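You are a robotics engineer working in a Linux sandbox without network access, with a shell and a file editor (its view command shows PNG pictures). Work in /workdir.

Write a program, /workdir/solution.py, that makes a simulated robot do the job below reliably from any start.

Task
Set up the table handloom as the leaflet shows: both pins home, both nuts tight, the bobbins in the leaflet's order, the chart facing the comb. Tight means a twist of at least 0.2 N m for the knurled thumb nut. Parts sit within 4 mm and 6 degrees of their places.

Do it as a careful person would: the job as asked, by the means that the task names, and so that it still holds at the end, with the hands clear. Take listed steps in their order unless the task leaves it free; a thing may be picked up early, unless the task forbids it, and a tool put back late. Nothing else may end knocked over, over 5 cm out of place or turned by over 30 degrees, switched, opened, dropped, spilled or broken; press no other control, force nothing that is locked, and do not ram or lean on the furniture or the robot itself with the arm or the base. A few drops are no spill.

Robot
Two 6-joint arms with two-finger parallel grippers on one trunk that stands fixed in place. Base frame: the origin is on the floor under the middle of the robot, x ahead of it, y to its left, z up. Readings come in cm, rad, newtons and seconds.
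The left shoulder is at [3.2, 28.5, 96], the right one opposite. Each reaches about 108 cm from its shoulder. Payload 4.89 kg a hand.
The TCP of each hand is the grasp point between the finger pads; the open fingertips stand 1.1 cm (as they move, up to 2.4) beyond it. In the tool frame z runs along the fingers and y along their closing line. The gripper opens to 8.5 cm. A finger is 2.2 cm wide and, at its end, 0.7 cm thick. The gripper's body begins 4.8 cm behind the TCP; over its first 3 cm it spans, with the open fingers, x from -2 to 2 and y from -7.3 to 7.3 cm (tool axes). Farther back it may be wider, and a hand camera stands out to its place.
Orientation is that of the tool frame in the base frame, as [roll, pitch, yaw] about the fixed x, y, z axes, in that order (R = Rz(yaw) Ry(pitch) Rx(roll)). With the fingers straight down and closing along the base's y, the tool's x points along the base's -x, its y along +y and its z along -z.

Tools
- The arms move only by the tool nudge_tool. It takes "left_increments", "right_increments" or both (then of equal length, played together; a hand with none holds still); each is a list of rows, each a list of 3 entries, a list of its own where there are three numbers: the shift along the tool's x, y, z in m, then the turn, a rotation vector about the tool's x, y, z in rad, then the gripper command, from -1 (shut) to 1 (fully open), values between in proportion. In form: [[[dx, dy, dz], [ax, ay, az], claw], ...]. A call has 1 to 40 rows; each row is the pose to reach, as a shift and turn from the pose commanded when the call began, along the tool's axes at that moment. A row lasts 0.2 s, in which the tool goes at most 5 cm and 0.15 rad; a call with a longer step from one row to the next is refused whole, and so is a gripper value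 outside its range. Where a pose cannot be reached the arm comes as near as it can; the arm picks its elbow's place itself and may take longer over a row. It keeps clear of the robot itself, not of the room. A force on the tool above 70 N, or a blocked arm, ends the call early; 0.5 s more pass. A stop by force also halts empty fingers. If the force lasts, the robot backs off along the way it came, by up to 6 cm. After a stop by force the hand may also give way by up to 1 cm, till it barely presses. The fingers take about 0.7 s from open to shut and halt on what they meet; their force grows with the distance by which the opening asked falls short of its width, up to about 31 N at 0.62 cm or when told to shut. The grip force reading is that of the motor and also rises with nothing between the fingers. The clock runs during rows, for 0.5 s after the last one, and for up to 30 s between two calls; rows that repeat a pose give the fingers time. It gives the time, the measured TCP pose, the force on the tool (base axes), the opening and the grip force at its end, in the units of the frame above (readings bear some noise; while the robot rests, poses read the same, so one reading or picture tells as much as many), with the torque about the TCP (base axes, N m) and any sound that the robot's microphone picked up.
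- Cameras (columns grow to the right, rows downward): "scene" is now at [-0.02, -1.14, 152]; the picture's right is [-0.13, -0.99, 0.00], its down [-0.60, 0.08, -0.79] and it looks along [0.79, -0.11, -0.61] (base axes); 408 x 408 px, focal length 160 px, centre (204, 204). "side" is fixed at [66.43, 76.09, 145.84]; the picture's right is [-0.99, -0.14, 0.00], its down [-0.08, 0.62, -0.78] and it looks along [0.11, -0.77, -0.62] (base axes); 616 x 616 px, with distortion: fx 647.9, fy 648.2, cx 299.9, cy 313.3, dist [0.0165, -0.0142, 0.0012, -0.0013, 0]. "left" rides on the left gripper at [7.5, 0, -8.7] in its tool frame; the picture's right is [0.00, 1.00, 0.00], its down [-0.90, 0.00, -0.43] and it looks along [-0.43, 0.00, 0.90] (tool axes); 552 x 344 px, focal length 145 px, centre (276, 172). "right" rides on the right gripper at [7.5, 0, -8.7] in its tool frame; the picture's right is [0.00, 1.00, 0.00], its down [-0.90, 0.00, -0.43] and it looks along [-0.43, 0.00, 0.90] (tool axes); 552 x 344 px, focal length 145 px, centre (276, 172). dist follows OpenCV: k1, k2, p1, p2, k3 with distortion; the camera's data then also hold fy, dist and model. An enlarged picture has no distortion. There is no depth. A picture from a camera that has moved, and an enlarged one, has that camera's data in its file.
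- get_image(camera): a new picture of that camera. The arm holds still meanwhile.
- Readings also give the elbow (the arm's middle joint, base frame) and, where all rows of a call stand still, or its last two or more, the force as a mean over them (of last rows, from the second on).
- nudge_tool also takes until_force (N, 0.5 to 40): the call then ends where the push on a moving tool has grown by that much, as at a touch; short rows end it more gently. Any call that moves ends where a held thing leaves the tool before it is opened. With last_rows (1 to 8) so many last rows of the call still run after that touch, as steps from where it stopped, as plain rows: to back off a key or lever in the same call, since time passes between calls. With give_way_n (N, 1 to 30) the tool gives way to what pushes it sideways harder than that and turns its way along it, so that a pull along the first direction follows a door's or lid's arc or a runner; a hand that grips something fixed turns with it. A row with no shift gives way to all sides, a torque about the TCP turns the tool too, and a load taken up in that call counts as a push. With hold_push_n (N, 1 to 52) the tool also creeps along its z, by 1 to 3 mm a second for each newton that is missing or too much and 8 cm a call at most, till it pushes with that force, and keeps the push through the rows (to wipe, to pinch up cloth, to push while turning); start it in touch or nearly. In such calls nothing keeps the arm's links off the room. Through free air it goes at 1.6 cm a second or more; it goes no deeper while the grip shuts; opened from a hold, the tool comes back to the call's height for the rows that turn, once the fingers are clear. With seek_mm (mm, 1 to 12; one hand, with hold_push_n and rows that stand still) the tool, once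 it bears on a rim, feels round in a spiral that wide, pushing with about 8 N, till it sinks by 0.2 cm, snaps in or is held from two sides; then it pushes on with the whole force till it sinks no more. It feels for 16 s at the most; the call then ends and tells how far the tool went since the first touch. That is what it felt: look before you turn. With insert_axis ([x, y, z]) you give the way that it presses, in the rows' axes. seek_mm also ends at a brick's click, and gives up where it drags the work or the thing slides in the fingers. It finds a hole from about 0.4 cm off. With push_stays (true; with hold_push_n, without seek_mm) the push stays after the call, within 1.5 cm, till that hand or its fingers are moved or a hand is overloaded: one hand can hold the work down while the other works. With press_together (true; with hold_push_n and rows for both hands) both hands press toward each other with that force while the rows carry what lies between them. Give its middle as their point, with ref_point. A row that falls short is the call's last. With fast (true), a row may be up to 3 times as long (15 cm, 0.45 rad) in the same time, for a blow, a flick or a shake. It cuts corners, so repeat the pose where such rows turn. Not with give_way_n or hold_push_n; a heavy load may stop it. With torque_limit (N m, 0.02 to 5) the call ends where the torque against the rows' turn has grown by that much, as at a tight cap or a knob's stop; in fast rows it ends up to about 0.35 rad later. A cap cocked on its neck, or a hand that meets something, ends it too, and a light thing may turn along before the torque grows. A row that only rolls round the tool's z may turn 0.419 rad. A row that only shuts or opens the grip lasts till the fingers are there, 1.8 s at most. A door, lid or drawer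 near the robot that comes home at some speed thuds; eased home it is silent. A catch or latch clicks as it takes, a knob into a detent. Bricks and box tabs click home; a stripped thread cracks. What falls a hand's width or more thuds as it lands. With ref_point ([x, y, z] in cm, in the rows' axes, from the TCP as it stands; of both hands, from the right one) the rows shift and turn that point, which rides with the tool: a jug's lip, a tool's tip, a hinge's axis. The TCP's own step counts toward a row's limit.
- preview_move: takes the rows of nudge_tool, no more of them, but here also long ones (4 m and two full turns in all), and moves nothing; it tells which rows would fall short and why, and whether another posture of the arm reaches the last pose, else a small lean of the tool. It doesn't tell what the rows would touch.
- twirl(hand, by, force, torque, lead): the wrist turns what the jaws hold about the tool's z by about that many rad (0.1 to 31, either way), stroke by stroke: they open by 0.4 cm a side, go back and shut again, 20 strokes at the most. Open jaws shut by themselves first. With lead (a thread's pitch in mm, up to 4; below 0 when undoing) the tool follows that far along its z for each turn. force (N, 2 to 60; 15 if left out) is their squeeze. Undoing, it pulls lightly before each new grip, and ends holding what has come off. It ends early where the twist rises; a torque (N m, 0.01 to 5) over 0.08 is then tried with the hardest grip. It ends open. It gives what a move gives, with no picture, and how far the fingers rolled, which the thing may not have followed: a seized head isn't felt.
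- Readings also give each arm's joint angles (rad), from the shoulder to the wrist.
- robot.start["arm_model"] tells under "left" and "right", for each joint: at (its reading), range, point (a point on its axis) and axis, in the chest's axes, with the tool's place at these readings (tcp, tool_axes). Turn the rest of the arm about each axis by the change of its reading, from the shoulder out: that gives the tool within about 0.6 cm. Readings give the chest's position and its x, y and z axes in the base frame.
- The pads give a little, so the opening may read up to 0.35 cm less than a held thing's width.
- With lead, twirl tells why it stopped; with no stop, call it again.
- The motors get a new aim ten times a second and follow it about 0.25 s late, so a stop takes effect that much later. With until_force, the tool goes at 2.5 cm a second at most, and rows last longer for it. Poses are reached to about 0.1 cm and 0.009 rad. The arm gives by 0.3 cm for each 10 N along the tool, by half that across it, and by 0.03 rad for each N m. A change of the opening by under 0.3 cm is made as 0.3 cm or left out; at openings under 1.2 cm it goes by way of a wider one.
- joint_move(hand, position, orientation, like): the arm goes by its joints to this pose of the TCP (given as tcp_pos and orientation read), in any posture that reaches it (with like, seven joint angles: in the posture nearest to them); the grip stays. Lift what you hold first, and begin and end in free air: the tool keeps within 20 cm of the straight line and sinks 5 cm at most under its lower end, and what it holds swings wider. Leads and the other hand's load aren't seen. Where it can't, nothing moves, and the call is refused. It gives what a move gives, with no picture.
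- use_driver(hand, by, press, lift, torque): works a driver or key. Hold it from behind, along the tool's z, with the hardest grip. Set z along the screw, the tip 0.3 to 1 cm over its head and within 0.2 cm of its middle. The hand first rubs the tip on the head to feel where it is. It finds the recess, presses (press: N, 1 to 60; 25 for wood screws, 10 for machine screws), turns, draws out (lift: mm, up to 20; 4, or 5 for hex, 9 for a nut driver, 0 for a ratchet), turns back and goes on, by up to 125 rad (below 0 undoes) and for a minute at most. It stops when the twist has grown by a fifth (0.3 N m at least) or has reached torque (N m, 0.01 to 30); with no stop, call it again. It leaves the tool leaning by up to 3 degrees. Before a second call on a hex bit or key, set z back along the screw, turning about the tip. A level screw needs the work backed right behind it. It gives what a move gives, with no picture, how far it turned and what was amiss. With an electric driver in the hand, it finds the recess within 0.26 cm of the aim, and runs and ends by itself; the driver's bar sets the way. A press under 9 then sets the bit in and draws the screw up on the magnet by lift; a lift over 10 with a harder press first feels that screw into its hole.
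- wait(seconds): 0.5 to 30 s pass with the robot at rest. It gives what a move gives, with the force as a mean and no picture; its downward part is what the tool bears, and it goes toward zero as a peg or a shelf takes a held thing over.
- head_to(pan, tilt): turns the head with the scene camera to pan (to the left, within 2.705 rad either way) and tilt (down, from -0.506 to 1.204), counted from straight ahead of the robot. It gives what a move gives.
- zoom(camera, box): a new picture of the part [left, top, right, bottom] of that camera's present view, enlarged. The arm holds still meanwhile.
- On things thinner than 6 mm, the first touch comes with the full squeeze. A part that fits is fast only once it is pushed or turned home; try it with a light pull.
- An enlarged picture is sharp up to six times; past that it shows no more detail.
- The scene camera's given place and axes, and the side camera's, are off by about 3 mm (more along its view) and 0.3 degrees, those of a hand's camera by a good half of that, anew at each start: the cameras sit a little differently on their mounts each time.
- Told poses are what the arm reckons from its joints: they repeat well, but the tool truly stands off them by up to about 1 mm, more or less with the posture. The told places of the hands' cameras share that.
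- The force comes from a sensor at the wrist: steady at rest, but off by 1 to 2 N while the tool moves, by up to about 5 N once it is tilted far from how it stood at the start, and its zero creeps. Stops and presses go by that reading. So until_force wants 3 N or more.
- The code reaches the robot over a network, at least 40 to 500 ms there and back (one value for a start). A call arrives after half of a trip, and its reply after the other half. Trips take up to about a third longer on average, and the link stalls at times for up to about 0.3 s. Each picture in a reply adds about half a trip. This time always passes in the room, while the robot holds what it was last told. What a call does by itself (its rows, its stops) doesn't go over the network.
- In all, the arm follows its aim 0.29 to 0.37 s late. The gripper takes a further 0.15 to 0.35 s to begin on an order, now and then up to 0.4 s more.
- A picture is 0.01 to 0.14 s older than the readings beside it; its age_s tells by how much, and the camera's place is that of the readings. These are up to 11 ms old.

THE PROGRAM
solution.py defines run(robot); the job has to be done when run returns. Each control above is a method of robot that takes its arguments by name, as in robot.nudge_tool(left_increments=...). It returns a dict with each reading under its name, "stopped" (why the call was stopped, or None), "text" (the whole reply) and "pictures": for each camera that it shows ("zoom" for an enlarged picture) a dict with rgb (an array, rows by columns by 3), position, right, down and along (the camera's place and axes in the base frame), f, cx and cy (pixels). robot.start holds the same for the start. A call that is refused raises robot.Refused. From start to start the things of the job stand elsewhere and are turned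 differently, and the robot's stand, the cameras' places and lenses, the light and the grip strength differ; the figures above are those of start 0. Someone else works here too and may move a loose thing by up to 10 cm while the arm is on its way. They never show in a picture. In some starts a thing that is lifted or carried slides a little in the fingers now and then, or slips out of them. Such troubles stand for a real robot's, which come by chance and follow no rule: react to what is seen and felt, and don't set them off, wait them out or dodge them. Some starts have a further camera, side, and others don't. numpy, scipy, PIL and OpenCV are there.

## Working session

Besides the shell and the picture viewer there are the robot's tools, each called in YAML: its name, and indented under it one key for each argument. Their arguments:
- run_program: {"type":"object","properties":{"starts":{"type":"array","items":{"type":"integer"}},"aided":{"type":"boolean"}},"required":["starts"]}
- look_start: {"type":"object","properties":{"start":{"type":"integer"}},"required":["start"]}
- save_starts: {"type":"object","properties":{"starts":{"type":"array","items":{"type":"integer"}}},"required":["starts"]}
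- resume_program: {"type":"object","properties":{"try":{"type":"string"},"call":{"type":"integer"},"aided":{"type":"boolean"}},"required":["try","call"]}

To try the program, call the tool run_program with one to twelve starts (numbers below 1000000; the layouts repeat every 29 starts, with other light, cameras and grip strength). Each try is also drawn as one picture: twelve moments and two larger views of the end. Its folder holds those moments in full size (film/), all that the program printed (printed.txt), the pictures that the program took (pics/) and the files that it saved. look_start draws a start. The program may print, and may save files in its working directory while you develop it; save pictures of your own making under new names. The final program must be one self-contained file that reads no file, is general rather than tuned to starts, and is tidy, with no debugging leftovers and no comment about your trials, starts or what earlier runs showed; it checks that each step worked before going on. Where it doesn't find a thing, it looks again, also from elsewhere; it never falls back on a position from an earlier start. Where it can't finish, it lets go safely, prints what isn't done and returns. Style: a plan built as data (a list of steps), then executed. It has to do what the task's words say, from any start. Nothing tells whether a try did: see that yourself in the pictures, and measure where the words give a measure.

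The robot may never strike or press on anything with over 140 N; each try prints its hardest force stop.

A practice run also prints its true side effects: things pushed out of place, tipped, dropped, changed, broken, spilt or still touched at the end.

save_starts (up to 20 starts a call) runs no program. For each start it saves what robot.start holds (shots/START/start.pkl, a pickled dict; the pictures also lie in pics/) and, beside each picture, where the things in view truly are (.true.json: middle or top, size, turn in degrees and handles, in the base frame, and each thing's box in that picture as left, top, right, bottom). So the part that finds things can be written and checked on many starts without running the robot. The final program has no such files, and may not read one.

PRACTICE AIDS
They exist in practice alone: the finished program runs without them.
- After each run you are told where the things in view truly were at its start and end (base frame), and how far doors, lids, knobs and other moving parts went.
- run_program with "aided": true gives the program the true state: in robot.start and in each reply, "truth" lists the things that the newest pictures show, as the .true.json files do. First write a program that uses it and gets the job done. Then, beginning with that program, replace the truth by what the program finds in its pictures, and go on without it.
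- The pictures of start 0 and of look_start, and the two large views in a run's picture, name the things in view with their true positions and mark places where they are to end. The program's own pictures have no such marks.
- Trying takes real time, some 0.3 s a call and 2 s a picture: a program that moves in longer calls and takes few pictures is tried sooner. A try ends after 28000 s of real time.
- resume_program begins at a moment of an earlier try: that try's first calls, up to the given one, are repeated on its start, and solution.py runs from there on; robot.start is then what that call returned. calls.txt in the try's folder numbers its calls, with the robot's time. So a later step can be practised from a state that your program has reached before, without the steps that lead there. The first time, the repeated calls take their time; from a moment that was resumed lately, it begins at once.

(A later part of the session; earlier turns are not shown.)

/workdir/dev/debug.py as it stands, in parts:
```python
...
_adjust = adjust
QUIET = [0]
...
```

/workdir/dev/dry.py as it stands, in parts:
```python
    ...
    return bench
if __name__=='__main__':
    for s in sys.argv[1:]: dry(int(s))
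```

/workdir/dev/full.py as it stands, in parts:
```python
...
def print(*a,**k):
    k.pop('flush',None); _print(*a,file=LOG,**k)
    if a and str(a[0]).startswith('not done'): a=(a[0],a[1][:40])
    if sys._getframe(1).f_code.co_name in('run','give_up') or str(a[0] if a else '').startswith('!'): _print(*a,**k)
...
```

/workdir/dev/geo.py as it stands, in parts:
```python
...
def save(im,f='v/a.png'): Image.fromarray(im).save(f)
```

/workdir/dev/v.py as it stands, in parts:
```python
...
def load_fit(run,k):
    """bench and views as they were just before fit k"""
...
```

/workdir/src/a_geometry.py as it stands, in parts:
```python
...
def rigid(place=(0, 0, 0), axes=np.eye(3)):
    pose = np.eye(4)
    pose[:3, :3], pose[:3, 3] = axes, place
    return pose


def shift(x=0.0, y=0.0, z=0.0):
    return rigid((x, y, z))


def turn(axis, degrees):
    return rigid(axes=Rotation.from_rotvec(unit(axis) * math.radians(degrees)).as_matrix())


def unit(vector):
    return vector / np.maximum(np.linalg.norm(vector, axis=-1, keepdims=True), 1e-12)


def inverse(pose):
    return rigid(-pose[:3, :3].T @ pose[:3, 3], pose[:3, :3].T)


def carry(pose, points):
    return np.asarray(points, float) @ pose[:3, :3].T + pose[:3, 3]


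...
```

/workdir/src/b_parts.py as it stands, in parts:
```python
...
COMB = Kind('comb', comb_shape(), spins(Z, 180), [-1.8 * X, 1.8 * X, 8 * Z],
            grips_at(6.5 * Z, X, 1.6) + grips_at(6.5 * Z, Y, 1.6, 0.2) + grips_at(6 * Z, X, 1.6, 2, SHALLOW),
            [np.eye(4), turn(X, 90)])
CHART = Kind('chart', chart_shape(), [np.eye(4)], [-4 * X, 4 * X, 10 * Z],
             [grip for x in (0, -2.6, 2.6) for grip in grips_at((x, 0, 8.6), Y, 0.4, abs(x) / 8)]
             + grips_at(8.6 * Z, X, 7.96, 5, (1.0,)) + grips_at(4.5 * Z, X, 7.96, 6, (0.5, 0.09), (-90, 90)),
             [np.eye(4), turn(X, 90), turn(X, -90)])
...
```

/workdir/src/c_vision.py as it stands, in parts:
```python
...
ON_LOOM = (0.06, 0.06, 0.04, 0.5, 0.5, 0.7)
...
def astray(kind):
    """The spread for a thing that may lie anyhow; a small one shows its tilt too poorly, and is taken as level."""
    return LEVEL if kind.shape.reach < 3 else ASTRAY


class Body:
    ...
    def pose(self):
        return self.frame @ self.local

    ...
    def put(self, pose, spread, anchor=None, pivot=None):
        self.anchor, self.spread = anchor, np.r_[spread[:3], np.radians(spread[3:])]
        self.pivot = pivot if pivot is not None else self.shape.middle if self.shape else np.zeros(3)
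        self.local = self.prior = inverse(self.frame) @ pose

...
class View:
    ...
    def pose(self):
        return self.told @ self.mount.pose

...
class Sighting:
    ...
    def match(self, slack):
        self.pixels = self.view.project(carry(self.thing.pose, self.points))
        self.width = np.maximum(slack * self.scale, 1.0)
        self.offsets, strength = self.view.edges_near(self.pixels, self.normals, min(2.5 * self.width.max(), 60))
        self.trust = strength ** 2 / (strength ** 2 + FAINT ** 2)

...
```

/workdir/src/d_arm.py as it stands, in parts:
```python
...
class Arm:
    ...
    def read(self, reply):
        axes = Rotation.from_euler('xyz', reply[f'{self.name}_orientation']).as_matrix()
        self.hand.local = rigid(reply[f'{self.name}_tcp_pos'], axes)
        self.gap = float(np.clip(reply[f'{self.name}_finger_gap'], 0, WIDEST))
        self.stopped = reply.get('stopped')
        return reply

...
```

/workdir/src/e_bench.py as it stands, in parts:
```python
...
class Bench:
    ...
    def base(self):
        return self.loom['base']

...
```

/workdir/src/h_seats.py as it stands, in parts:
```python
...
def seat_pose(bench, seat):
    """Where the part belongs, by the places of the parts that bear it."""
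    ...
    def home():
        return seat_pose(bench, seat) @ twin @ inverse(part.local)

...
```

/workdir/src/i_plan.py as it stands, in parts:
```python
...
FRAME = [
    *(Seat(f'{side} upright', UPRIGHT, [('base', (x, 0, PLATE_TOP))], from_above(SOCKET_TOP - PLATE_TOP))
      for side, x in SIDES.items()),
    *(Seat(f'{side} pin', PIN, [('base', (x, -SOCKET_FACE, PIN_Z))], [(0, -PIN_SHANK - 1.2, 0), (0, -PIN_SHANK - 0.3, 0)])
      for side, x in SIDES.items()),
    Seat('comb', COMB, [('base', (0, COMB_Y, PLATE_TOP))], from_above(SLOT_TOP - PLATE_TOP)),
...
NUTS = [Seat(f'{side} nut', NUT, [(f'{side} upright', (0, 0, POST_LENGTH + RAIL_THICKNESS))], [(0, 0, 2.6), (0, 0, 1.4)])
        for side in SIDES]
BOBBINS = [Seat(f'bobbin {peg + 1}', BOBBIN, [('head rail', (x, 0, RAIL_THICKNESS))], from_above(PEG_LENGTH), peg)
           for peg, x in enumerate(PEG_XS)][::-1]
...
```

```bash
cd /workdir; cat > dev/h1.py <<'E'
exec(open('/workdir/dev/v.py').read())
os.environ['NOPIC']='1'; QUIET[0]=1
SEATS={s.name:s for s in FRAME+NUTS+BOBBINS}
def checks(run):
    L=open(f'/workdir/runs/{run}/log.txt').read().split('\n'); out=[]
    for i,l in enumerate(L):
        if l.startswith(' > check_seated'):
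            name=next(n for n in SEATS if re.search(r't[\d.]+ (left|right) '+n+' ',l)); out.append((name,int(re.match(r'\s*fit(\d+)',L[i+1])[1]),False))
        if l.startswith('== inspect'): k=int(re.match(r'\s*fit(\d+)',L[i+1])[1]); out+=[('chart',k,True),('comb',k,True)]
    return out
def refit(run,k):
    bench,views,free,seen=load_fit(run,k); shared={}
    _adjust(free+[v.mount for v in views if v.free],seen,views,bench.things); return bench,views,free
def trial(bench,part,pose,spread,views):
    part.put(pose,spread,bench.base,np.zeros(3) if spread is ON_LOOM else None); _adjust([part],[part],views,bench.things,(0.15,0.1,0.06,0.04)); return part.support
if __name__=='__main__':
  for run in sys.argv[2:]:
    for name,k,insp in checks(run):
        if not re.search(sys.argv[1],name): continue
        bench,views,free=refit(run,k); seat=SEATS[name]; part=bench.loom[name] if insp else free[1]; home=seat_pose(bench,seat); p0=part.pose.copy()
        out=unit(carry(rigid(axes=bench.base.pose[:3,:3]),seat.way[-1]))
        r=[trial(bench,part,shift(*s*out)@home,ON_LOOM,views) for s in(0,.4,.8)]
        le=[trial(bench,part,home@turn(X,a),ON_LOOM,views) for a in(-5,5)] if seat.kind in(COMB,CHART) else []
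        lo=trial(bench,part,p0,astray(part.kind),views)
        print(run[4:],name,'insp' if insp else '',k,np.array(r),np.array(le),f'loose {lo:.2f}',carry(inverse(home),part.middle)-part.shape.middle,flush=True)
E
python3 dev/h1.py 'chart|pin' 021_start204 021_start209 021_start213 021_start215 > /tmp/a.txt & python3 dev/h1.py 'chart' 017_start0 017_start7 017_start16 017_start20 021_start207 021_start208 021_start214; wait; cat /tmp/a.txt
```

```text
start0 chart  25 [0.56 0.54 0.53] [0.77 0.47] loose 0.59 [-0.07  0.2  -0.02]
start0 chart  34 [0.55 0.53 0.53] [0.79 0.4 ] loose 0.53 [-0.01  0.04  0.13]
start7 chart  26 [0.81 0.64 0.59] [0.49 0.52] loose 0.81 [ 0.05 -0.06  0.05]
start16 chart  29 [0.8  0.62 0.55] [0.55 0.58] loose 0.80 [ 0.06 -0.02  0.05]
start16 chart  34 [0.72 0.6  0.51] [0.44 0.53] loose 0.78 [-0.04 -0.37  0.27]
start16 chart  41 [0.82 0.69 0.62] [0.49 0.53] loose 0.82 [-0.03 -0.07  0.05]
start20 chart  27 [0.79 0.63 0.58] [0.48 0.53] loose 0.79 [0.01 0.   0.02]
start20 chart  30 [0.73 0.59 0.51] [0.53 0.55] loose 0.73 [-0.01 -0.02  0.03]
start207 chart  27 [0.78 0.67 0.56] [0.45 0.52] loose 0.78 [ 0.04 -0.06  0.04]
start207 chart insp 89 [0.72 0.6  0.5 ] [0.62 0.59] loose 0.72 [ 0.   -0.03 -0.01]
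start208 chart  27 [0.74 0.6  0.55] [0.51 0.53] loose 0.75 [ 0.01 -0.04  0.09]
start208 chart insp 89 [0.68 0.64 0.54] [0.64 0.57] loose 0.70 [-0.01 -0.02  0.02]
start214 chart  37 [0.78 0.71 0.61] [0.5  0.56] loose 0.79 [-0.02 -0.02  0.05]
start214 chart insp 99 [0.8  0.67 0.6 ] [0.68 0.73] loose 0.80 [-0.02  0.02 -0.01]
start204 left pin  16 [0.73 0.66 0.38] [] loose 0.74 [-0.05 -0.03 -0.06]
start204 right pin  20 [0.69 0.5  0.27] [] loose 0.75 [ 0.02  0.03 -0.17]
start204 chart  28 [0.75 0.59 0.51] [0.53 0.62] loose 0.75 [ 0.   -0.09  0.04]
start204 chart insp 90 [0.71 0.62 0.52] [0.63 0.58] loose 0.68 [-0.01 -0.01 -0.07]
start209 left pin  13 [0.63 0.42 0.31] [] loose 0.64 [-0.08  0.02 -0.07]
start209 right pin  19 [0.65 0.46 0.37] [] loose 0.78 [-0.06  0.08  0.05]
start209 right pin  22 [0.6  0.49 0.26] [] loose 0.67 [ 0.1  -0.07 -0.13]
start209 chart  31 [0.8  0.58 0.51] [0.43 0.42] loose 0.81 [-0.02  0.09 -0.01]
start209 chart insp 94 [0.74 0.53 0.5 ] [0.66 0.55] loose 0.74 [-0.05  0.1  -0.  ]
start209 chart  97 [0.82 0.63 0.57] [0.58 0.53] loose 0.82 [-0.05  0.05 -0.01]
start209 chart insp 99 [0.73 0.54 0.51] [0.66 0.64] loose 0.73 [-0.03  0.01 -0.01]
start213 left pin  13 [0.7  0.43 0.32] [] loose 0.70 [-0.02  0.02 -0.05]
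start213 right pin  17 [0.66 0.37 0.25] [] loose 0.70 [ 0.01  0.04 -0.14]
start213 chart  25 [0.72 0.57 0.54] [0.51 0.53] loose 0.66 [-0.04  0.07 -0.04]
start213 chart insp 88 [0.69 0.6  0.48] [0.66 0.63] loose 0.68 [-0.05  0.06 -0.08]
start215 left pin  15 [0.75 0.44 0.36] [] loose 0.76 [ 0.03 -0.03 -0.04]
start215 right pin  19 [0.7  0.4  0.28] [] loose 0.74 [-0.02  0.05 -0.12]
start215 chart  27 [0.69 0.55 0.49] [0.54 0.54] loose 0.70 [-0.01  0.01  0.06]
start215 chart insp 95 [0.7  0.58 0.5 ] [0.66 0.56] loose 0.75 [-0.04  0.02  0.09]
```

```bash
cd /workdir; python3 dev/h1.py 'nut|rail|upright|comb' 021_start204 021_start209 > /tmp/a.txt & python3 dev/h1.py 'nut|beam|rod|bobbin [16]' 021_start214 021_start216; wait; cat /tmp/a.txt; grep -n "left" runs/021_start215/calls.txt | sed -n 1,1p >/dev/null; sed -n 30,35p runs/021_start215/calls.txt | cut -c1-300
```

```text
start214 lower beam  41 [0.68 0.45 0.4 ] [] loose 0.67 [ 0.1  -0.04 -0.02]
start214 front rod  45 [0.78 0.44 0.43] [] loose 0.78 [ 0.01 -0.04 -0.01]
start214 back rod  49 [0.78 0.49 0.44] [] loose 0.78 [ 0.   -0.01  0.01]
start214 upper beam  53 [0.64 0.45 0.38] [] loose 0.63 [-0.11 -0.   -0.  ]
start214 left nut  62 [0.39 0.6  0.64] [] loose 0.67 [-0.04  0.02  0.63]
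start214 left nut  65 [0.61 0.51 0.36] [] loose 0.62 [-0.02 -0.01  0.18]
start214 right nut  70 [0.32 0.61 0.69] [] loose 0.68 [-0.01 -0.06  0.67]
start214 right nut  73 [0.57 0.61 0.38] [] loose 0.48 [ 0.13 -0.    0.5 ]
start214 bobbin 6  77 [0.75 0.42 0.33] [] loose 0.75 [0.06 0.07 0.03]
start214 bobbin 1  97 [0.77 0.43 0.35] [] loose 0.78 [ 0.01 -0.06 -0.02]
start216 lower beam  31 [0.77 0.62 0.43] [] loose 0.79 [ 0.09 -0.04 -0.07]
start216 front rod  35 [0.73 0.39 0.4 ] [] loose 0.71 [ 0.02 -0.05 -0.03]
start216 back rod  39 [0.73 0.46 0.34] [] loose 0.74 [-0.   -0.09 -0.01]
start216 upper beam  43 [0.69 0.48 0.38] [] loose 0.69 [ 0.07  0.01 -0.06]
start216 left nut  51 [0.38 0.6  0.64] [] loose 0.67 [ 0.   -0.01  0.64]
start216 left nut  54 [0.62 0.53 0.41] [] loose 0.49 [-0.19  0.02  0.62]
start216 right nut  59 [0.4  0.65 0.67] [] loose 0.69 [0.05 0.01 0.63]
start216 right nut  62 [0.57 0.55 0.47] [] loose 0.52 [-0.06 -0.03  0.64]
start216 bobbin 6  66 [0.8  0.38 0.3 ] [] loose 0.80 [ 0.01  0.01 -0.03]
start216 bobbin 1  86 [0.81 0.43 0.37] [] loose 0.81 [-0.01  0.06 -0.02]
start204 left upright  8 [0.74 0.58 0.42] [] loose 0.74 [-0.07 -0.07  0.05]
start204 right upright  12 [0.74 0.45 0.42] [] loose 0.74 [ 0.01 -0.05 -0.02]
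start204 comb  24 [0.51 0.31 0.29] [0.33 0.34] loose 0.52 [-0.06 -0.05 -0.04]
start204 head rail  48 [0.7  0.7  0.38] [] loose 0.70 [0.04 0.02 0.03]
start204 left nut  52 [0.41 0.62 0.65] [] loose 0.66 [-0.02  0.04  0.62]
start204 left nut  55 [0.59 0.59 0.44] [] loose 0.63 [-0.02 -0.03  0.22]
start204 right nut  60 [0.36 0.66 0.69] [] loose 0.71 [ 0.02 -0.06  0.64]
start204 right nut  63 [0.61 0.55 0.32] [] loose 0.45 [ 0.32 -0.    0.57]
start204 comb insp 90 [0.68 0.41 0.38] [0.47 0.47] loose 0.68 [-0.03 -0.04 -0.04]
start209 left upright  5 [0.67 0.55 0.38] [] loose 0.67 [ 0.   -0.05  0.06]
start209 right upright  9 [0.7  0.42 0.37] [] loose 0.70 [ 0.    0.02 -0.03]
start209 comb  26 [0.45 0.34 0.33] [0.26 0.35] loose 0.47 [ 0.01  0.01 -0.13]
start209 head rail  52 [0.69 0.52 0.37] [] loose 0.69 [ 0.   -0.01  0.03]
start209 left nut  56 [0.35 0.57 0.59] [] loose 0.64 [-0.04  0.03  0.63]
start209 left nut  59 [0.57 0.48 0.34] [] loose 0.54 [-0.07 -0.01  0.24]
start209 right nut  65 [0.35 0.57 0.65] [] loose 0.65 [ 0.01 -0.06  0.65]
start209 right nut  68 [0.63 0.56 0.36] [] loose 0.45 [ 0.32 -0.    0.62]
start209 comb insp 94 [0.64 0.42 0.41] [0.47 0.46] loose 0.65 [-0.06 -0.01 -0.03]
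start209 comb insp 99 [0.64 0.43 0.41] [0.47 0.47] loose 0.65 [-0.07 -0.02 -0.03]
30 51.1 s nudge_tool
31 53.0 s nudge_tool
32 56.0 s nudge_tool
33 57.1 s nudge_tool
34 60.1 s nudge_tool
35 61.4 s nudge_tool
```

```bash
cd /workdir; python3 - <<'E'
from PIL import Image
ims=[Image.open(f'runs/021_start214/fit{k:03d}.jpg') for k in (21,30)]
o=Image.new('RGB',(1521,760))
for i,im in enumerate(ims): print(im.size); o.paste(im.crop((0,0,1521,380)),(0,i*380))
o.save('v/a.png')
E
dev/L 021_start214 "== put the comb in place call 19" 30 170
```

```text
(1521, 408)
(1521, 408)
== put the comb in place call 196 t253.8 cpu60
 > line_up t259.4 left comb
  fit31 base 0.59/6.7 d[-0.08 -0.01  0.01][0.1 0.  0.1]; comb 0.55/5.7 d[-0.02  0.02  0.03][-0.1 -1.1  0.4]
 > find_in_hand t264.0 left
  find_in_hand 0.61 support 0.32 moved [-0.01  0.01 -0.08] 2.2deg
  fit32 base 0.61/6.7 d[ 0.   -0.01 -0.  ][-0. -0. -0.]; comb 0.63/5.9 d[ 0.02 -0.03  0.01][-0.   0.8  0.7]
  t270.4 left -> [70.33 -0.41 83.6 ][178.8  15.6 164.3] err[-0.02 -0.01  0.09] F[0.1, -0.7, 2.8] gap1.57 
 > check_seated t275.5 left comb comb
  fit33 base 0.62/7.2 d[ 0.07  0.   -0.  ][ 0. -0.  0.]; comb 0.71/6.9 d[ 0.08  0.07 -0.08][ 0.2 -0.   2. ]
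  offset_from_seat [-0.06 -0.03 -0.09] support 0.71 moved [-0.  0. -0.] 0.0deg
  fit34 comb 0.69/6.9 d[-0.03  0.06 -0.05][0.  0.  0.7]
== put the chart in place call 212 t275.5 cpu63
 > close_in t275.5 left
  fit35 chart 0.76/1.2 d[-0.06  0.13  0.01][ 0.1  0.2 -0.2]
  t288.8 left -> [77.07 34.95 84.56][179.8 -15.  -89.9] err[-0.03 -0.04 -0.02] F[-0.6, 0.5, -0.6] gap1.76 
 > line_up t292.7 left chart
  fit36 base 0.66/5.4 d[ 0.04  0.18 -0.05][-0. -0.  0.]; chart 0.83/4.2 d[-0.02 -0.04 -0.03][ 0.4 -0.1  0.2]
  t302.7 left -> [82.1  -1.66 85.61][179.9 -15.3 -99.1] err[ 0.01 -0.03  0.15] F[-0.3, 1.1, 2.5] gap0.4 
 > check_seated t307.9 left chart chart
  fit37 base 0.66/6.8 d[-0.01 -0.05  0.03][-0.  -0.  -0.1]; chart 0.79/4.4 d[-0.03  0.    0.05][ 0.2 -0.2 -0.2]
  offset_from_seat [-0.02 -0.02  0.05] support 0.79 moved [0. 0. 0.] 0.0deg
  fit38 chart 0.78/4.4 d[0.   0.03 0.03][ 0.  -0.1 -0.2]
== put the lower beam in place call 230 t307.9 cpu65
 > close_in t316.2 right
  fit39 beam 0.74/1.7 d[ 0.   -0.02  0.02][-2.8 -1.  -0. ]
  t326.2 right -> [ 75.91 -28.46  77.74][ 180.     0.4 -176.9] err[ 0.02 -0.02 -0.1 ] F[-0.3, 0.2, -0.2] gap3.64 
 > line_up t330.1 right lower beam
  fit40 base 0.60/7.9 d[ 0.06 -0.23  0.09][ 0.  -0.   0.1]; beam 0.64/5.6 d[ 0.13 -0.05  0.06][-0.   0.1  0. ]; upright 0.74/5.1 d[ 0.06 -0.23  0.08][0.1 0.1 0. ]; uprigh
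  t342.5 right -> [74.53  2.15 83.35][-164.9    0.2  -99. ] err[0.06 0.08 0.13] F[-0.4, -0.6, 1.8] gap2.12 
 > check_seated t346.9 right lower beam beam
```

View /workdir/v/a.png

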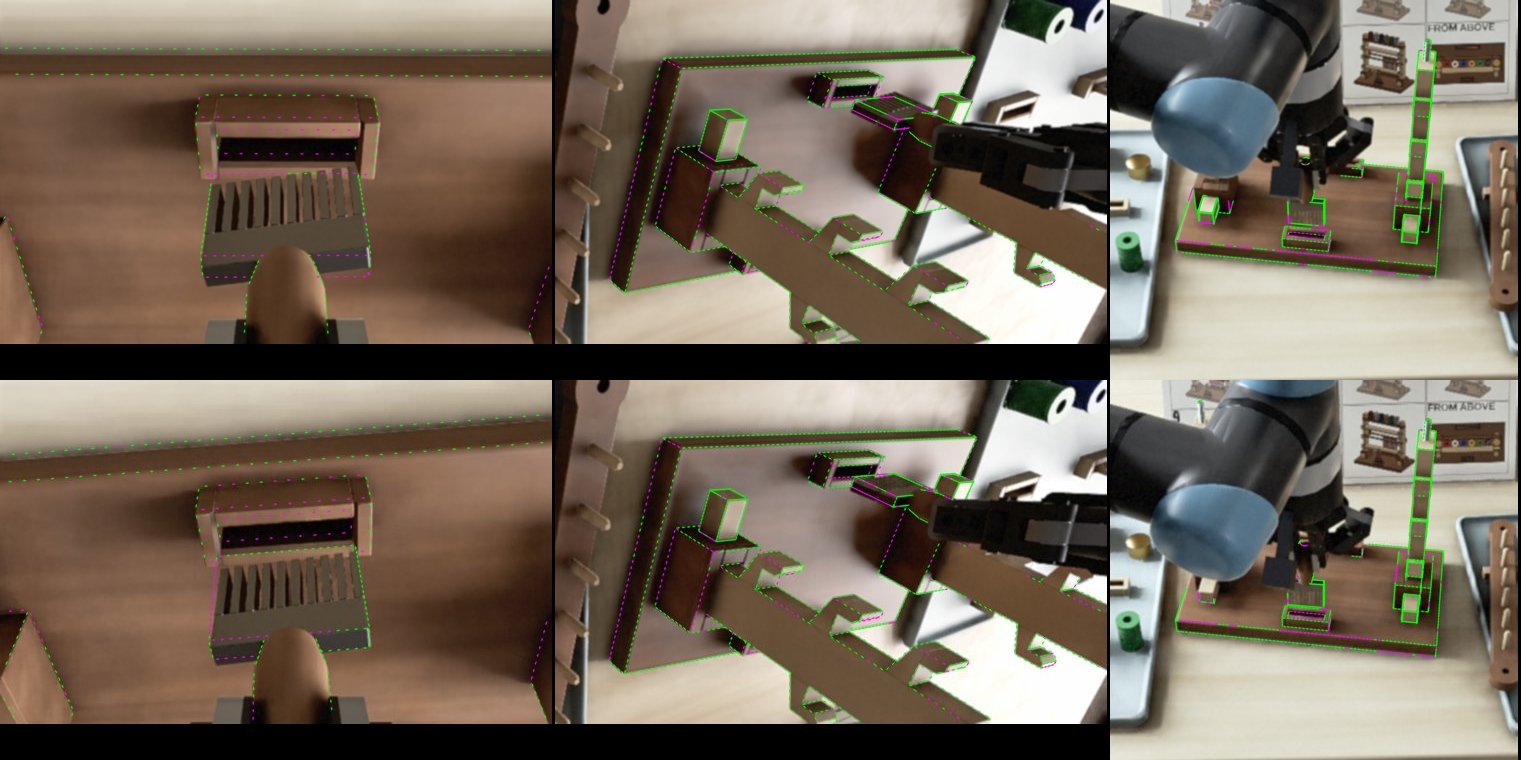

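```bash
cd /workdir; ls; wc -l src/*.py; cat src/a_geometry.py src/b_parts.py
```

```text
bak
dev
old
pics
runs
shots
solution.py
src
start0
v
  204 src/a_geometry.py
  240 src/b_parts.py
  299 src/c_vision.py
  135 src/d_arm.py
  208 src/e_bench.py
  203 src/f_survey.py
  190 src/g_handling.py
  198 src/h_seats.py
  124 src/i_plan.py
 1801 total
import functools
import heapq
import itertools
import math
from collections import Counter, namedtuple

import cv2
import numpy as np
from scipy.optimize import linear_sum_assignment
from scipy.spatial import ConvexHull
from scipy.spatial.transform import Rotation

X, Y, Z = np.eye(3)


class Trouble(Exception):
    """Something did not go as planned; the step may be tried again."""


# ---------------------------------------------------------------- rigid motions (cm, degrees)

def rigid(place=(0, 0, 0), axes=np.eye(3)):
    pose = np.eye(4)
    pose[:3, :3], pose[:3, 3] = axes, place
    return pose


def shift(x=0.0, y=0.0, z=0.0):
    return rigid((x, y, z))


def turn(axis, degrees):
    return rigid(axes=Rotation.from_rotvec(unit(axis) * math.radians(degrees)).as_matrix())


def unit(vector):
    return vector / np.maximum(np.linalg.norm(vector, axis=-1, keepdims=True), 1e-12)


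def inverse(pose):
    return rigid(-pose[:3, :3].T @ pose[:3, 3], pose[:3, :3].T)


def carry(pose, points):
    return np.asarray(points, float) @ pose[:3, :3].T + pose[:3, 3]


def from_twist(twist):
    return rigid(twist[:3], Rotation.from_rotvec(twist[3:]).as_matrix())


def to_twist(pose):
    return np.r_[pose[:3, 3], Rotation.from_matrix(pose[:3, :3]).as_rotvec()]


def blend(first, second, share):
    return first @ from_twist(share * to_twist(inverse(first) @ second))


def swing(start, end):
    """The least turn that takes one direction to another."""
    return turn(np.cross(start, end) + 1e-9 * crosswise(unit(start))[0], angle_between(start, end))


def gap_between(first, second):
    """Distance (cm) and angle (degrees) between two poses."""
    twist = to_twist(inverse(first) @ second)
    return np.linalg.norm(twist[:3]), math.degrees(np.linalg.norm(twist[3:]))


def angle_between(first, second):
    return math.degrees(math.acos(np.clip(unit(first) @ unit(second), -1, 1)))


def heading(vector):
    return math.degrees(math.atan2(vector[1], vector[0]))


def crosswise(axis):
    """Two unit vectors square to the axis and to each other."""
    first = unit(np.cross(axis, np.where(np.abs(axis[..., :1]) < 0.8, X, Y)))
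    return first, np.cross(axis, first)


# ---------------------------------------------------------------- shapes

class Shape:
    """A rigid thing made of convex pieces, with the edges that a camera can see on it."""

    def __init__(self, spacing=0.3):
        self.spacing = spacing
        self.pieces, self.skin = [], []
        self.creases, self.lines, self.rings = [], [], []

    def along(self, start, end):
        count = max(1, round(np.linalg.norm(end - start) / self.spacing))
        return start + np.outer((np.arange(count) + 0.5) / count, end - start)

    def solid(self, corners, edged=True):
        hull = ConvexHull(corners)
        self.pieces.append(np.unique(hull.equations.round(5), axis=0))
        self.skin += [hull.points, hull.points.mean(0)]
        for face, others in enumerate(hull.neighbors):
            for other in others[others > face]:
                flatness = hull.equations[face, :3] @ hull.equations[other, :3]
                start, end = hull.points[np.intersect1d(hull.simplices[face], hull.simplices[other])]
                if flatness < 0.999:
                    self.skin.append(self.along(start, end)[1::2])
                if edged and flatness < 0.94:
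                    self.creases += [np.r_[point, unit(end - start)] for point in self.along(start, end)]
        return self

    def box(self, xs, ys, zs, edged=True):
        return self.solid(list(itertools.product(xs, ys, zs)), edged)

    def slab(self, xs, outline, edged=True):
        """An outline in y and z, drawn out along x."""
        return self.solid([(x, y, z) for x in xs for y, z in outline], edged)

    def line(self, start, end):
        start, end = np.array([start, end], float)
        self.lines += [np.r_[point, unit(end - start)] for point in self.along(start, end)]

    def loop(self, corners):
        for start, end in itertools.pairwise(corners + corners[:1]):
            self.line(start, end)
        return self

    def circle(self, middle, axis, radius, store=None):
        first, second = crosswise(axis)
        count = max(10, round(2 * math.pi * radius / self.spacing))
        for angle in np.arange(count) * 2 * math.pi / count:
            out = first * math.cos(angle) + second * math.sin(angle)
            (self.lines if store is None else store).append(np.r_[middle + radius * out, np.cross(axis, out)])
        return self

    def round(self, origin, axis, profile, rims=()):
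        """A turned piece; the profile lists (place along the axis, radius), rims picks its sharp rows."""
        first, second = crosswise(axis)
        spokes = [first * math.cos(a) + second * math.sin(a) for a in np.arange(12) * math.pi / 6]
        self.solid([origin + at * axis + radius * spoke for at, radius in profile for spoke in spokes], False)
        for start, end in itertools.pairwise(np.array(profile, float)):
            if end[0] - start[0] > 0.25:
                slope = (end[1] - start[1]) / (end[0] - start[0])
                self.rings += [np.r_[origin + at * axis, axis, radius, slope] for at, radius in self.along(start, end)]
        for row in rims:
            self.circle(origin + profile[row][0] * axis, axis, profile[row][1], self.creases)
        return self

    def finish(self):
        faces = max(len(piece) for piece in self.pieces)
        self.planes = np.array([np.pad(piece, ((0, faces - len(piece)), (0, 0)), 'edge') for piece in self.pieces])
        self.skin = np.vstack(self.skin)
        self.low, self.high = self.skin.min(0), self.skin.max(0)
        self.middle = (self.low + self.high) / 2
        self.reach = np.linalg.norm(self.skin - self.middle, axis=1).max()
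        creases = np.reshape(self.creases, (-1, 6))
        first, second = crosswise(creases[:, 3:])
        buried = sum(self.clearance(creases[:, :3] + 0.06 * (first * math.cos(a) + second * math.sin(a))) < 0
                     for a in (np.arange(16) + 0.5) * math.pi / 8)
        self.edges = np.vstack([creases[(buried < 8) | ((buried > 8) & (buried < 15))], np.reshape(self.lines, (-1, 6))])
        self.rings = np.reshape(self.rings, (-1, 8))
        return self

    def clearance(self, points):
        """About how far each point lies outside the shape; below zero inside it."""
        return (self.planes[..., :3] @ points.T + self.planes[..., 3:]).max(1).min(0)

    def room(self, other, pose, enough):
        """The room, up to enough, between the shape and another that stands at this pose in its frame."""
        middle = carry(pose, other.middle)
        if np.linalg.norm(middle - np.clip(middle, self.low, self.high)) > other.reach + enough:
            return enough
        for body, points in ((self, carry(pose, other.skin)), (other, carry(inverse(pose), self.skin))):
            near = points[((points > body.low - enough) & (points < body.high + enough)).all(1)]
            enough = min(enough, body.clearance(near).min(initial=enough))
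        return enough

    def hides(self, points, eye):
        """Which points the shape covers for an eye, all in the shape's own frame."""
        rays = eye - points
        nearest = np.clip(((self.middle - points) * rays).sum(1) / (rays ** 2).sum(1), 0, 1)
        near = np.linalg.norm(points + nearest[:, None] * rays - self.middle, axis=1) < self.reach
        height = self.planes[..., :3] @ points[near].T + self.planes[..., 3:] + 0.015
        rate = self.planes[..., :3] @ rays[near].T + 1e-9
        crossing = -height / rate
        enter, leave = np.where(rate < 0, crossing, 0).max(1), np.where(rate > 0, crossing, 1).min(1)
        near[near] = (np.maximum(enter, 0) < np.minimum(leave, 1)).any(0)
        return near

    def outline(self, eye):
        """Points and directions of the edges and the round silhouettes seen from the eye."""
        middle, axis, radius, slope = np.split(self.rings, [3, 6, 7], axis=1)
        height = ((eye - middle) * axis).sum(1, keepdims=True)
        across = eye - middle - height * axis
        cosine = (radius + slope * height) / np.linalg.norm(across, axis=1, keepdims=True)
        sine = np.sqrt(np.clip(1 - cosine ** 2, 0, 1))
        found = [self.edges]
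        for side in (-1, 1):
            out = cosine * unit(across) + side * sine * np.cross(axis, unit(across))
            found.append(np.hstack([middle + radius * out, unit(axis + slope * out)])[sine[:, 0] > 0.3])
        found = np.vstack(found)
        found = found[~self.hides(found[:, :3], eye)]
        return found[:, :3], found[:, 3:]


# ---------------------------------------------------------------- the kit
# Loom frame: origin under the middle of the base, x to the weaver's right, y to the back, z up.

POST_X, PLATE_TOP, SOCKET_TOP, SOCKET_FACE, SLOT_TOP, PIN_Z = 10.5, 1.8, 5.2, 2.58, 3.0, 3.38
COMB_Y, CHART_Y = -5.69, 5.69
POST_LENGTH, STUD_LENGTH, HOOK_Y, HOOK_SEATS = 20.0, 2.2, 2.08, (6.2, 11.6, 16.6)
PIN_HEAD, PIN_SHANK = 2.4, 5.6
RAIL_THICKNESS, PEG_LENGTH, PEG_XS = 1.2, 2.4, (-7.5, -4.5, -1.5, 1.5, 4.5, 7.5)
NUT_RADIUS, NUT_HEIGHT, BOBBIN_RADIUS, BOBBIN_HEIGHT = 1.3, 1.8, 1.2, 3.6
SQUARE = ((-1, -1), (1, -1), (1, 1), (-1, 1))


def add_pocket(shape, x, y, inner, wall, foot, top):
    """Four walls round an opening whose mouth is chamfered."""
    outer = np.add(inner, wall)
    for side in (-1, 1):
        cuts = [[(side * near, foot), (side * far, foot), (side * far, top), (side * (near + 0.22), top),
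                 (side * near, top - 0.25)] for near, far in zip(inner, outer)]
        shape.solid([(x + a, y + b, z) for a, z in cuts[0] for b in (-outer[1], outer[1])], False)
        shape.solid([(x + a, y + b, z) for b, z in cuts[1] for a in (-inner[0], inner[0])], False)
    for half, z in ((outer, top), (outer, foot), (inner, top - 0.25)):
        shape.loop([(x + a * half[0], y + b * half[1], z) for a, b in SQUARE])
    for a, b in SQUARE:
        shape.line((x + a * outer[0], y + b * outer[1], foot), (x + a * outer[0], y + b * outer[1], top))


def base_shape():
    shape = Shape(0.4).box((-13.43, 13.43), (-7.14, 7.14), (0.05, PLATE_TOP - 0.05))
    for x in (-POST_X, POST_X):
        add_pocket(shape, x, 0, (0.82, 1.52), 1.0, PLATE_TOP - 0.05, SOCKET_TOP)
        for y in (-2.53, 2.53):
            shape.loop([(x + a * 0.46, y, PIN_Z + b * 0.46) for a, b in SQUARE])
    add_pocket(shape, 0, COMB_Y, (1.87, 0.37), 0.5, PLATE_TOP - 0.05, SLOT_TOP)
    add_pocket(shape, 0, CHART_Y, (4.1, 0.26), 0.5, PLATE_TOP - 0.05, SLOT_TOP)
    return shape.finish()


def upright_shape():
    shape = Shape(0.4).box((-0.79, 0.79), (-1.49, 1.49), (0, POST_LENGTH))
    bracket = ((1.49, -1.4), (3.3, -0.6), (3.3, 0), (1.49, 0))
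    lip = ((2.66, 0), (3.3, 0), (3.3, 1.3), (3.0, 1.3), (2.66, 0.9))
    for side, z in [(-1, seat) for seat in HOOK_SEATS] + [(1, HOOK_SEATS[1])]:
        for outline in (bracket, lip):
            shape.slab((-0.79, 0.79), [(side * y, z + up) for y, up in outline])
    return shape.round(POST_LENGTH * Z, Z, [(0, 0.29), (STUD_LENGTH - 0.1, 0.29), (STUD_LENGTH, 0.2)], [2]).finish()


def pin_shape():
    """The pin points along y; its origin is in the middle of the head's shoulder."""
    shape = Shape(0.2).box((-0.77, 0.77), (-PIN_HEAD, 0), (-0.77, 0.77))
    sections = ((0, 0.41), (PIN_SHANK - 0.2, 0.41), (PIN_SHANK, 0.22))
    return shape.solid([(a * half, y, b * half) for y, half in sections for a, b in SQUARE]).finish()


def comb_shape():
    shape = Shape(0.2).box((-1.8, 1.8), (-0.3, 0.3), (0, 3.2))
    return shape.round(0 * Z, Z, [(3.2, 0.6), (4.1, 0.8), (7.75, 0.8), (8.35, 0.5)], [3]).finish()


def chart_shape():
    """The printed face looks along -y."""
    shape = Shape(0.3).box((-3.98, 3.98), (-0.2, 0.2), (0, 10))
    for wide, high in ((3.5, 3.93), (2.47, 2.92)):
        shape.loop([(a * wide, -0.2, 5.63 + b * high) for a, b in SQUARE])
    return shape.loop([(0.93 * (a + b), -0.2, 5.63 + 0.93 * (a - b)) for a, b in SQUARE]).finish()


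def spindle(shape):
    return shape.round(0 * X, X, [(-11.9, 0.42), (-11.8, 0.5), (11.8, 0.5), (11.9, 0.42)], [0, 3])


def beam_shape():
    profile = [(-9.55, 0.9), (-9.32, 1.125), (9.32, 1.125), (9.55, 0.9)]
    return spindle(Shape(0.3)).round(0 * X, X, profile, [0, 3]).finish()


def rod_shape():
    shape = spindle(Shape(0.3))
    for start in (-9.55, 9.0):
        shape.round(0 * X, X, [(start, 0.9), (start + 0.55, 0.9)], [0, 1])
    return shape.finish()


def rail_shape():
    shape = Shape(0.3).box((-POST_X, POST_X), (-1.27, 1.27), (0, RAIL_THICKNESS))
    for x in (-POST_X, POST_X):
        shape.round(x * X, Z, [(0, 1.55), (RAIL_THICKNESS, 1.55)], [0, 1])
        shape.circle(x * X + RAIL_THICKNESS * Z, Z, 0.36)
    for x in PEG_XS:
        shape.round(x * X + RAIL_THICKNESS * Z, Z, [(0, 0.3), (PEG_LENGTH - 0.35, 0.3), (PEG_LENGTH, 0.15)], [2])
    return shape.finish()


def nut_shape():
    return Shape(0.15).round(0 * Z, Z, [(0, NUT_RADIUS), (NUT_HEIGHT, NUT_RADIUS)], [0, 1]).finish()


def bobbin_shape():
    shape = Shape(0.2).round(0 * Z, Z, [(0, BOBBIN_RADIUS), (BOBBIN_HEIGHT, BOBBIN_RADIUS)], [0, 1])
    return shape.circle(BOBBIN_HEIGHT * Z, Z, 0.48).circle(0 * Z, Z, 0.48).finish()


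TRAY_FLOOR, TRAY_RIM, RACK_TOP = 0.6, 1.4, 1.6


def tray(xs, ys):
    shape = Shape(0.6).box(xs, ys, (0, TRAY_FLOOR), False)
    for side, inward in ((0, 0.5), (1, -0.5)):
        shape.box((xs[side], xs[side] + inward), ys, (0, TRAY_RIM), False)
        shape.box(xs, (ys[side], ys[side] + inward), (0, TRAY_RIM), False)
        for z in (0.1, TRAY_RIM):
            shape.line((xs[side], ys[0] + 2, z), (xs[side], ys[1] - 2, z))
            shape.line((xs[0] + 2, ys[side], z), (xs[1] - 2, ys[side], z))
    return shape


POCKETS = (('upright', 4.5, 16.23), ('upright', -8.5, 16.23), ('comb', 7.5, 7.73), ('chart', -6.03, 7.73))


def holder_tray_shape():
    """The tray of the small parts, with pockets for those that stand on end."""
    shape = tray((-13.4, 13.45), (-10.3, 20.55))
    sizes = {'upright': ((0.85, 1.55), 0.95, 2), 'comb': ((1.87, 0.37), 0.5, 1.2), 'chart': ((4.1, 0.26), 0.5, 1.2)}
    for name, x, y in POCKETS:
        inner, wall, height = sizes[name]
        add_pocket(shape, x, y, inner, wall, TRAY_FLOOR, TRAY_FLOOR + height)
    return shape.finish()


def rack_tray_shape():
    """The tray of the long parts, which lie along y between the lugs of two bars."""
    shape = tray((-15, 11.95), (-15.35, 15.35))
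    for y in (-6, 6):
        shape.box((-13.5, 10.5), (y - 0.5, y + 0.5), (TRAY_FLOOR, RACK_TOP))
        shape.box((-6.6, 9.5), (y - 0.45, y + 0.45), (RACK_TOP + 0.1, RACK_TOP + 0.6), False)
    return shape.finish()


def on_sheet(x, y):
    """A point of the leaflet's leaning sheet, from the middle of its lower edge."""
    return (x, 0.5 * y, 0.7 + 0.866 * y)


def on_plan(x, y):
    """Where a point of the loom is drawn in the leaflet's view from above."""
    return on_sheet(15.15 + x / 3, 4.5 + y / 3)


def leaflet_shape():
    shape = Shape(1.2).slab((-21, 21), [on_sheet(0, 0)[1:], on_sheet(0, 29.7)[1:], (18, 0), (0, 0)], False)
    shape.loop([on_sheet(21 * a, 14.85 * (1 + b)) for a, b in SQUARE])
    shape.spacing = 0.3
    return shape.loop([on_plan(13.43 * a, 7.2 * b) for a, b in SQUARE]).finish()


# ---------------------------------------------------------------- kinds of things: how they lie and can be held
# Twins are the turns that leave a thing as it was; tugs are grips that will do to slide it, but not to lift it.

WIDEST = 8.5
Grip = namedtuple('Grip', 'pose width cost press', defaults=[0.0])
Kind = namedtuple('Kind', 'name shape twins keys grips rests tugs', defaults=[()])


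def fingertip(gap):
    """How far the fingertips stand beyond the TCP."""
    return math.sqrt(5.715 ** 2 - (gap / 2 - 0.49) ** 2) - 3.3


def grips_at(point, closing, width, cost=0.0, depths=(1.0, 0.5), leans=range(0, 360, 15)):
    """Tool poses that shut on a point of a part, from all round the closing line and to several depths."""
    found = []
    for across, lean, (rank, depth) in itertools.product((closing, -closing), leans, enumerate(depths)):
        ahead = carry(turn(closing, lean), X if closing[2] else -Z)
        axes = np.column_stack([np.cross(across, ahead), across, ahead])
        found.append(Grip(rigid(point, axes) @ shift(z=depth - fingertip(width)), width, cost + 0.3 * rank))
    return found


def spins(axis, step):
    return [turn(axis, angle) for angle in range(0, 360, step)]


def spindle_kind(name, shape, width, depths, tugs=()):
    twins = [end @ spin for end in spins(Z, 180) for spin in spins(X, 15)]
    grips = [grip for x in (0, 3.2, 6.5) for grip in grips_at(x * X, Y, width, x / 8, depths, (0, -20, 20, -40, 40))]
    return Kind(name, shape, twins, [-11.9 * X, 11.9 * X], grips, [np.eye(4)],
                [*grips_at(10.9 * X, Y, 1.0, 0, (0.6, 0.3, 0.15), (0,)), *tugs])


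def rail_grips(x):
    """Across the head rail's width; for a rail that has rolled over, across its corners or by an edge."""
    middle, cost, tilts = np.array([x, 0, RAIL_THICKNESS / 2]), x / 6, (0, -20, 20)
    grips = grips_at(middle, Y, 2.54, cost, (1.2, 0.8, 0.4), tilts + (-40, 40, 160, 180, 200))
    for roll in (-25, 25):
        grips += [grip._replace(pose=shift(*middle) @ turn(X, roll) @ grip.pose)
                  for grip in grips_at(0 * X, Y, 2.7, cost + 2, (0.7, 0.4), np.add(tilts, 180))]
    for roll in (-90, 90):
        grips += [grip._replace(pose=shift(*middle) @ turn(X, roll) @ grip.pose)
                  for grip in grips_at(0.95 * Z, Y, RAIL_THICKNESS, cost + 1, (0.5,), tilts)]
    return grips


SHALLOW = (0.1, -0.25)
UPRIGHT = Kind('upright', upright_shape(), [np.eye(4)], [0 * Z, POST_LENGTH * Z, 3 * Y],
               grips_at(18.4 * Z, X, 1.6) + grips_at(14 * Z, X, 1.6, 1) + grips_at(19.2 * Z, Y, 3, 1.5)
               + grips_at(14.05 * Z, Y, 3, 1.5) + grips_at(8.85 * Z, Y, 3, 2) + grips_at(14.05 * Z, Y, 3, 3, SHALLOW),
               [np.eye(4), turn(Y, 90), turn(Y, -90)])
PIN = Kind('pin', pin_shape(), spins(Y, 90), [-PIN_HEAD * Y, PIN_SHANK * Y],
           grips_at(-1.45 * Y, X, 1.6, depths=(0.6, 0.3, 0), leans=np.arange(-60, 61, 7.5))
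           + [grip for y in (1.5, 3, 4.5) for grip in grips_at(y * Y, X, 0.82, 3 + y / 5, (0.4, 0.15), (0,))]
           + grips_at(1.6 * Y, Y, PIN_HEAD + PIN_SHANK, 5, (0.4, 0.15), (0, -15, 15)), [np.eye(4)])
COMB = Kind('comb', comb_shape(), spins(Z, 180), [-1.8 * X, 1.8 * X, 8 * Z],
            grips_at(6.5 * Z, X, 1.6) + grips_at(6.5 * Z, Y, 1.6, 0.2) + grips_at(6 * Z, X, 1.6, 2, SHALLOW),
            [np.eye(4), turn(X, 90)])
CHART = Kind('chart', chart_shape(), [np.eye(4)], [-4 * X, 4 * X, 10 * Z],
             [grip for x in (0, -2.6, 2.6) for grip in grips_at((x, 0, 8.6), Y, 0.4, abs(x) / 8)]
             + grips_at(8.6 * Z, X, 7.96, 5, (1.0,)) + grips_at(4.5 * Z, X, 7.96, 6, (0.5, 0.09), (-90, 90)),
             [np.eye(4), turn(X, 90), turn(X, -90)])
BEAM = spindle_kind('beam', beam_shape(), 2.2, (1.3, 0.8, 0.5))
ROD = spindle_kind('rod', rod_shape(), 1.0, (1.1, 0.75, 0.5, 0.3),
                   [grip._replace(press=0.25) for grip in grips_at((9.275, 0, 0.9), X, 0.55, 1, (0.28,), (0,))])
RAIL = Kind('head rail', rail_shape(), spins(Z, 180), [-POST_X * X, POST_X * X, 3 * Z],
            [grip for x in (0, 3, 6) for grip in rail_grips(x)], [turn(X, roll) for roll in (0, 90, 120, 150, 180)],
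            grips_at((1.5, 0, 2.6), Y, 0.6, leans=(0, -20, 20)))
NUT = Kind('nut', nut_shape(), spins(Z, 15), [0 * Z, NUT_HEIGHT * Z],
           grips_at(0.9 * Z, Y, 2.6, depths=(0.5, 0.2, -0.1)), [np.eye(4), turn(X, 90)])
BOBBIN = Kind('bobbin', bobbin_shape(), spins(Z, 15), [0 * Z, BOBBIN_HEIGHT * Z],
              grips_at(2.4 * Z, Y, 2.4, depths=(0.9, 0.5)) + grips_at(2.2 * Z, Y, 2.4, 1, (0.2,)), [np.eye(4), turn(X, 90)])
BASE, HOLDER, RACK, LEAFLET = (
    Kind(name, shape, [np.eye(4)], [shape.low, shape.high], [], [np.eye(4)], tugs) for name, shape, tugs in (
        ('base', base_shape(), grips_at((0, COMB_Y, 2.5), X, 4.74, depths=(0.3, -0.1), leans=range(-60, 61, 20))),
        ('tray', holder_tray_shape(), []), ('rack', rack_tray_shape(), []), ('leaflet', leaflet_shape(), [])))


def misplacement(kind, pose, goal):
    """How far a thing's ends lie from where they belong, whichever way round it lies."""
    keys = np.column_stack([kind.keys, np.ones(len(kind.keys))]).T
    return np.linalg.norm((pose @ np.array(kind.twins) - goal) @ keys, axis=1).max(1).min()
```

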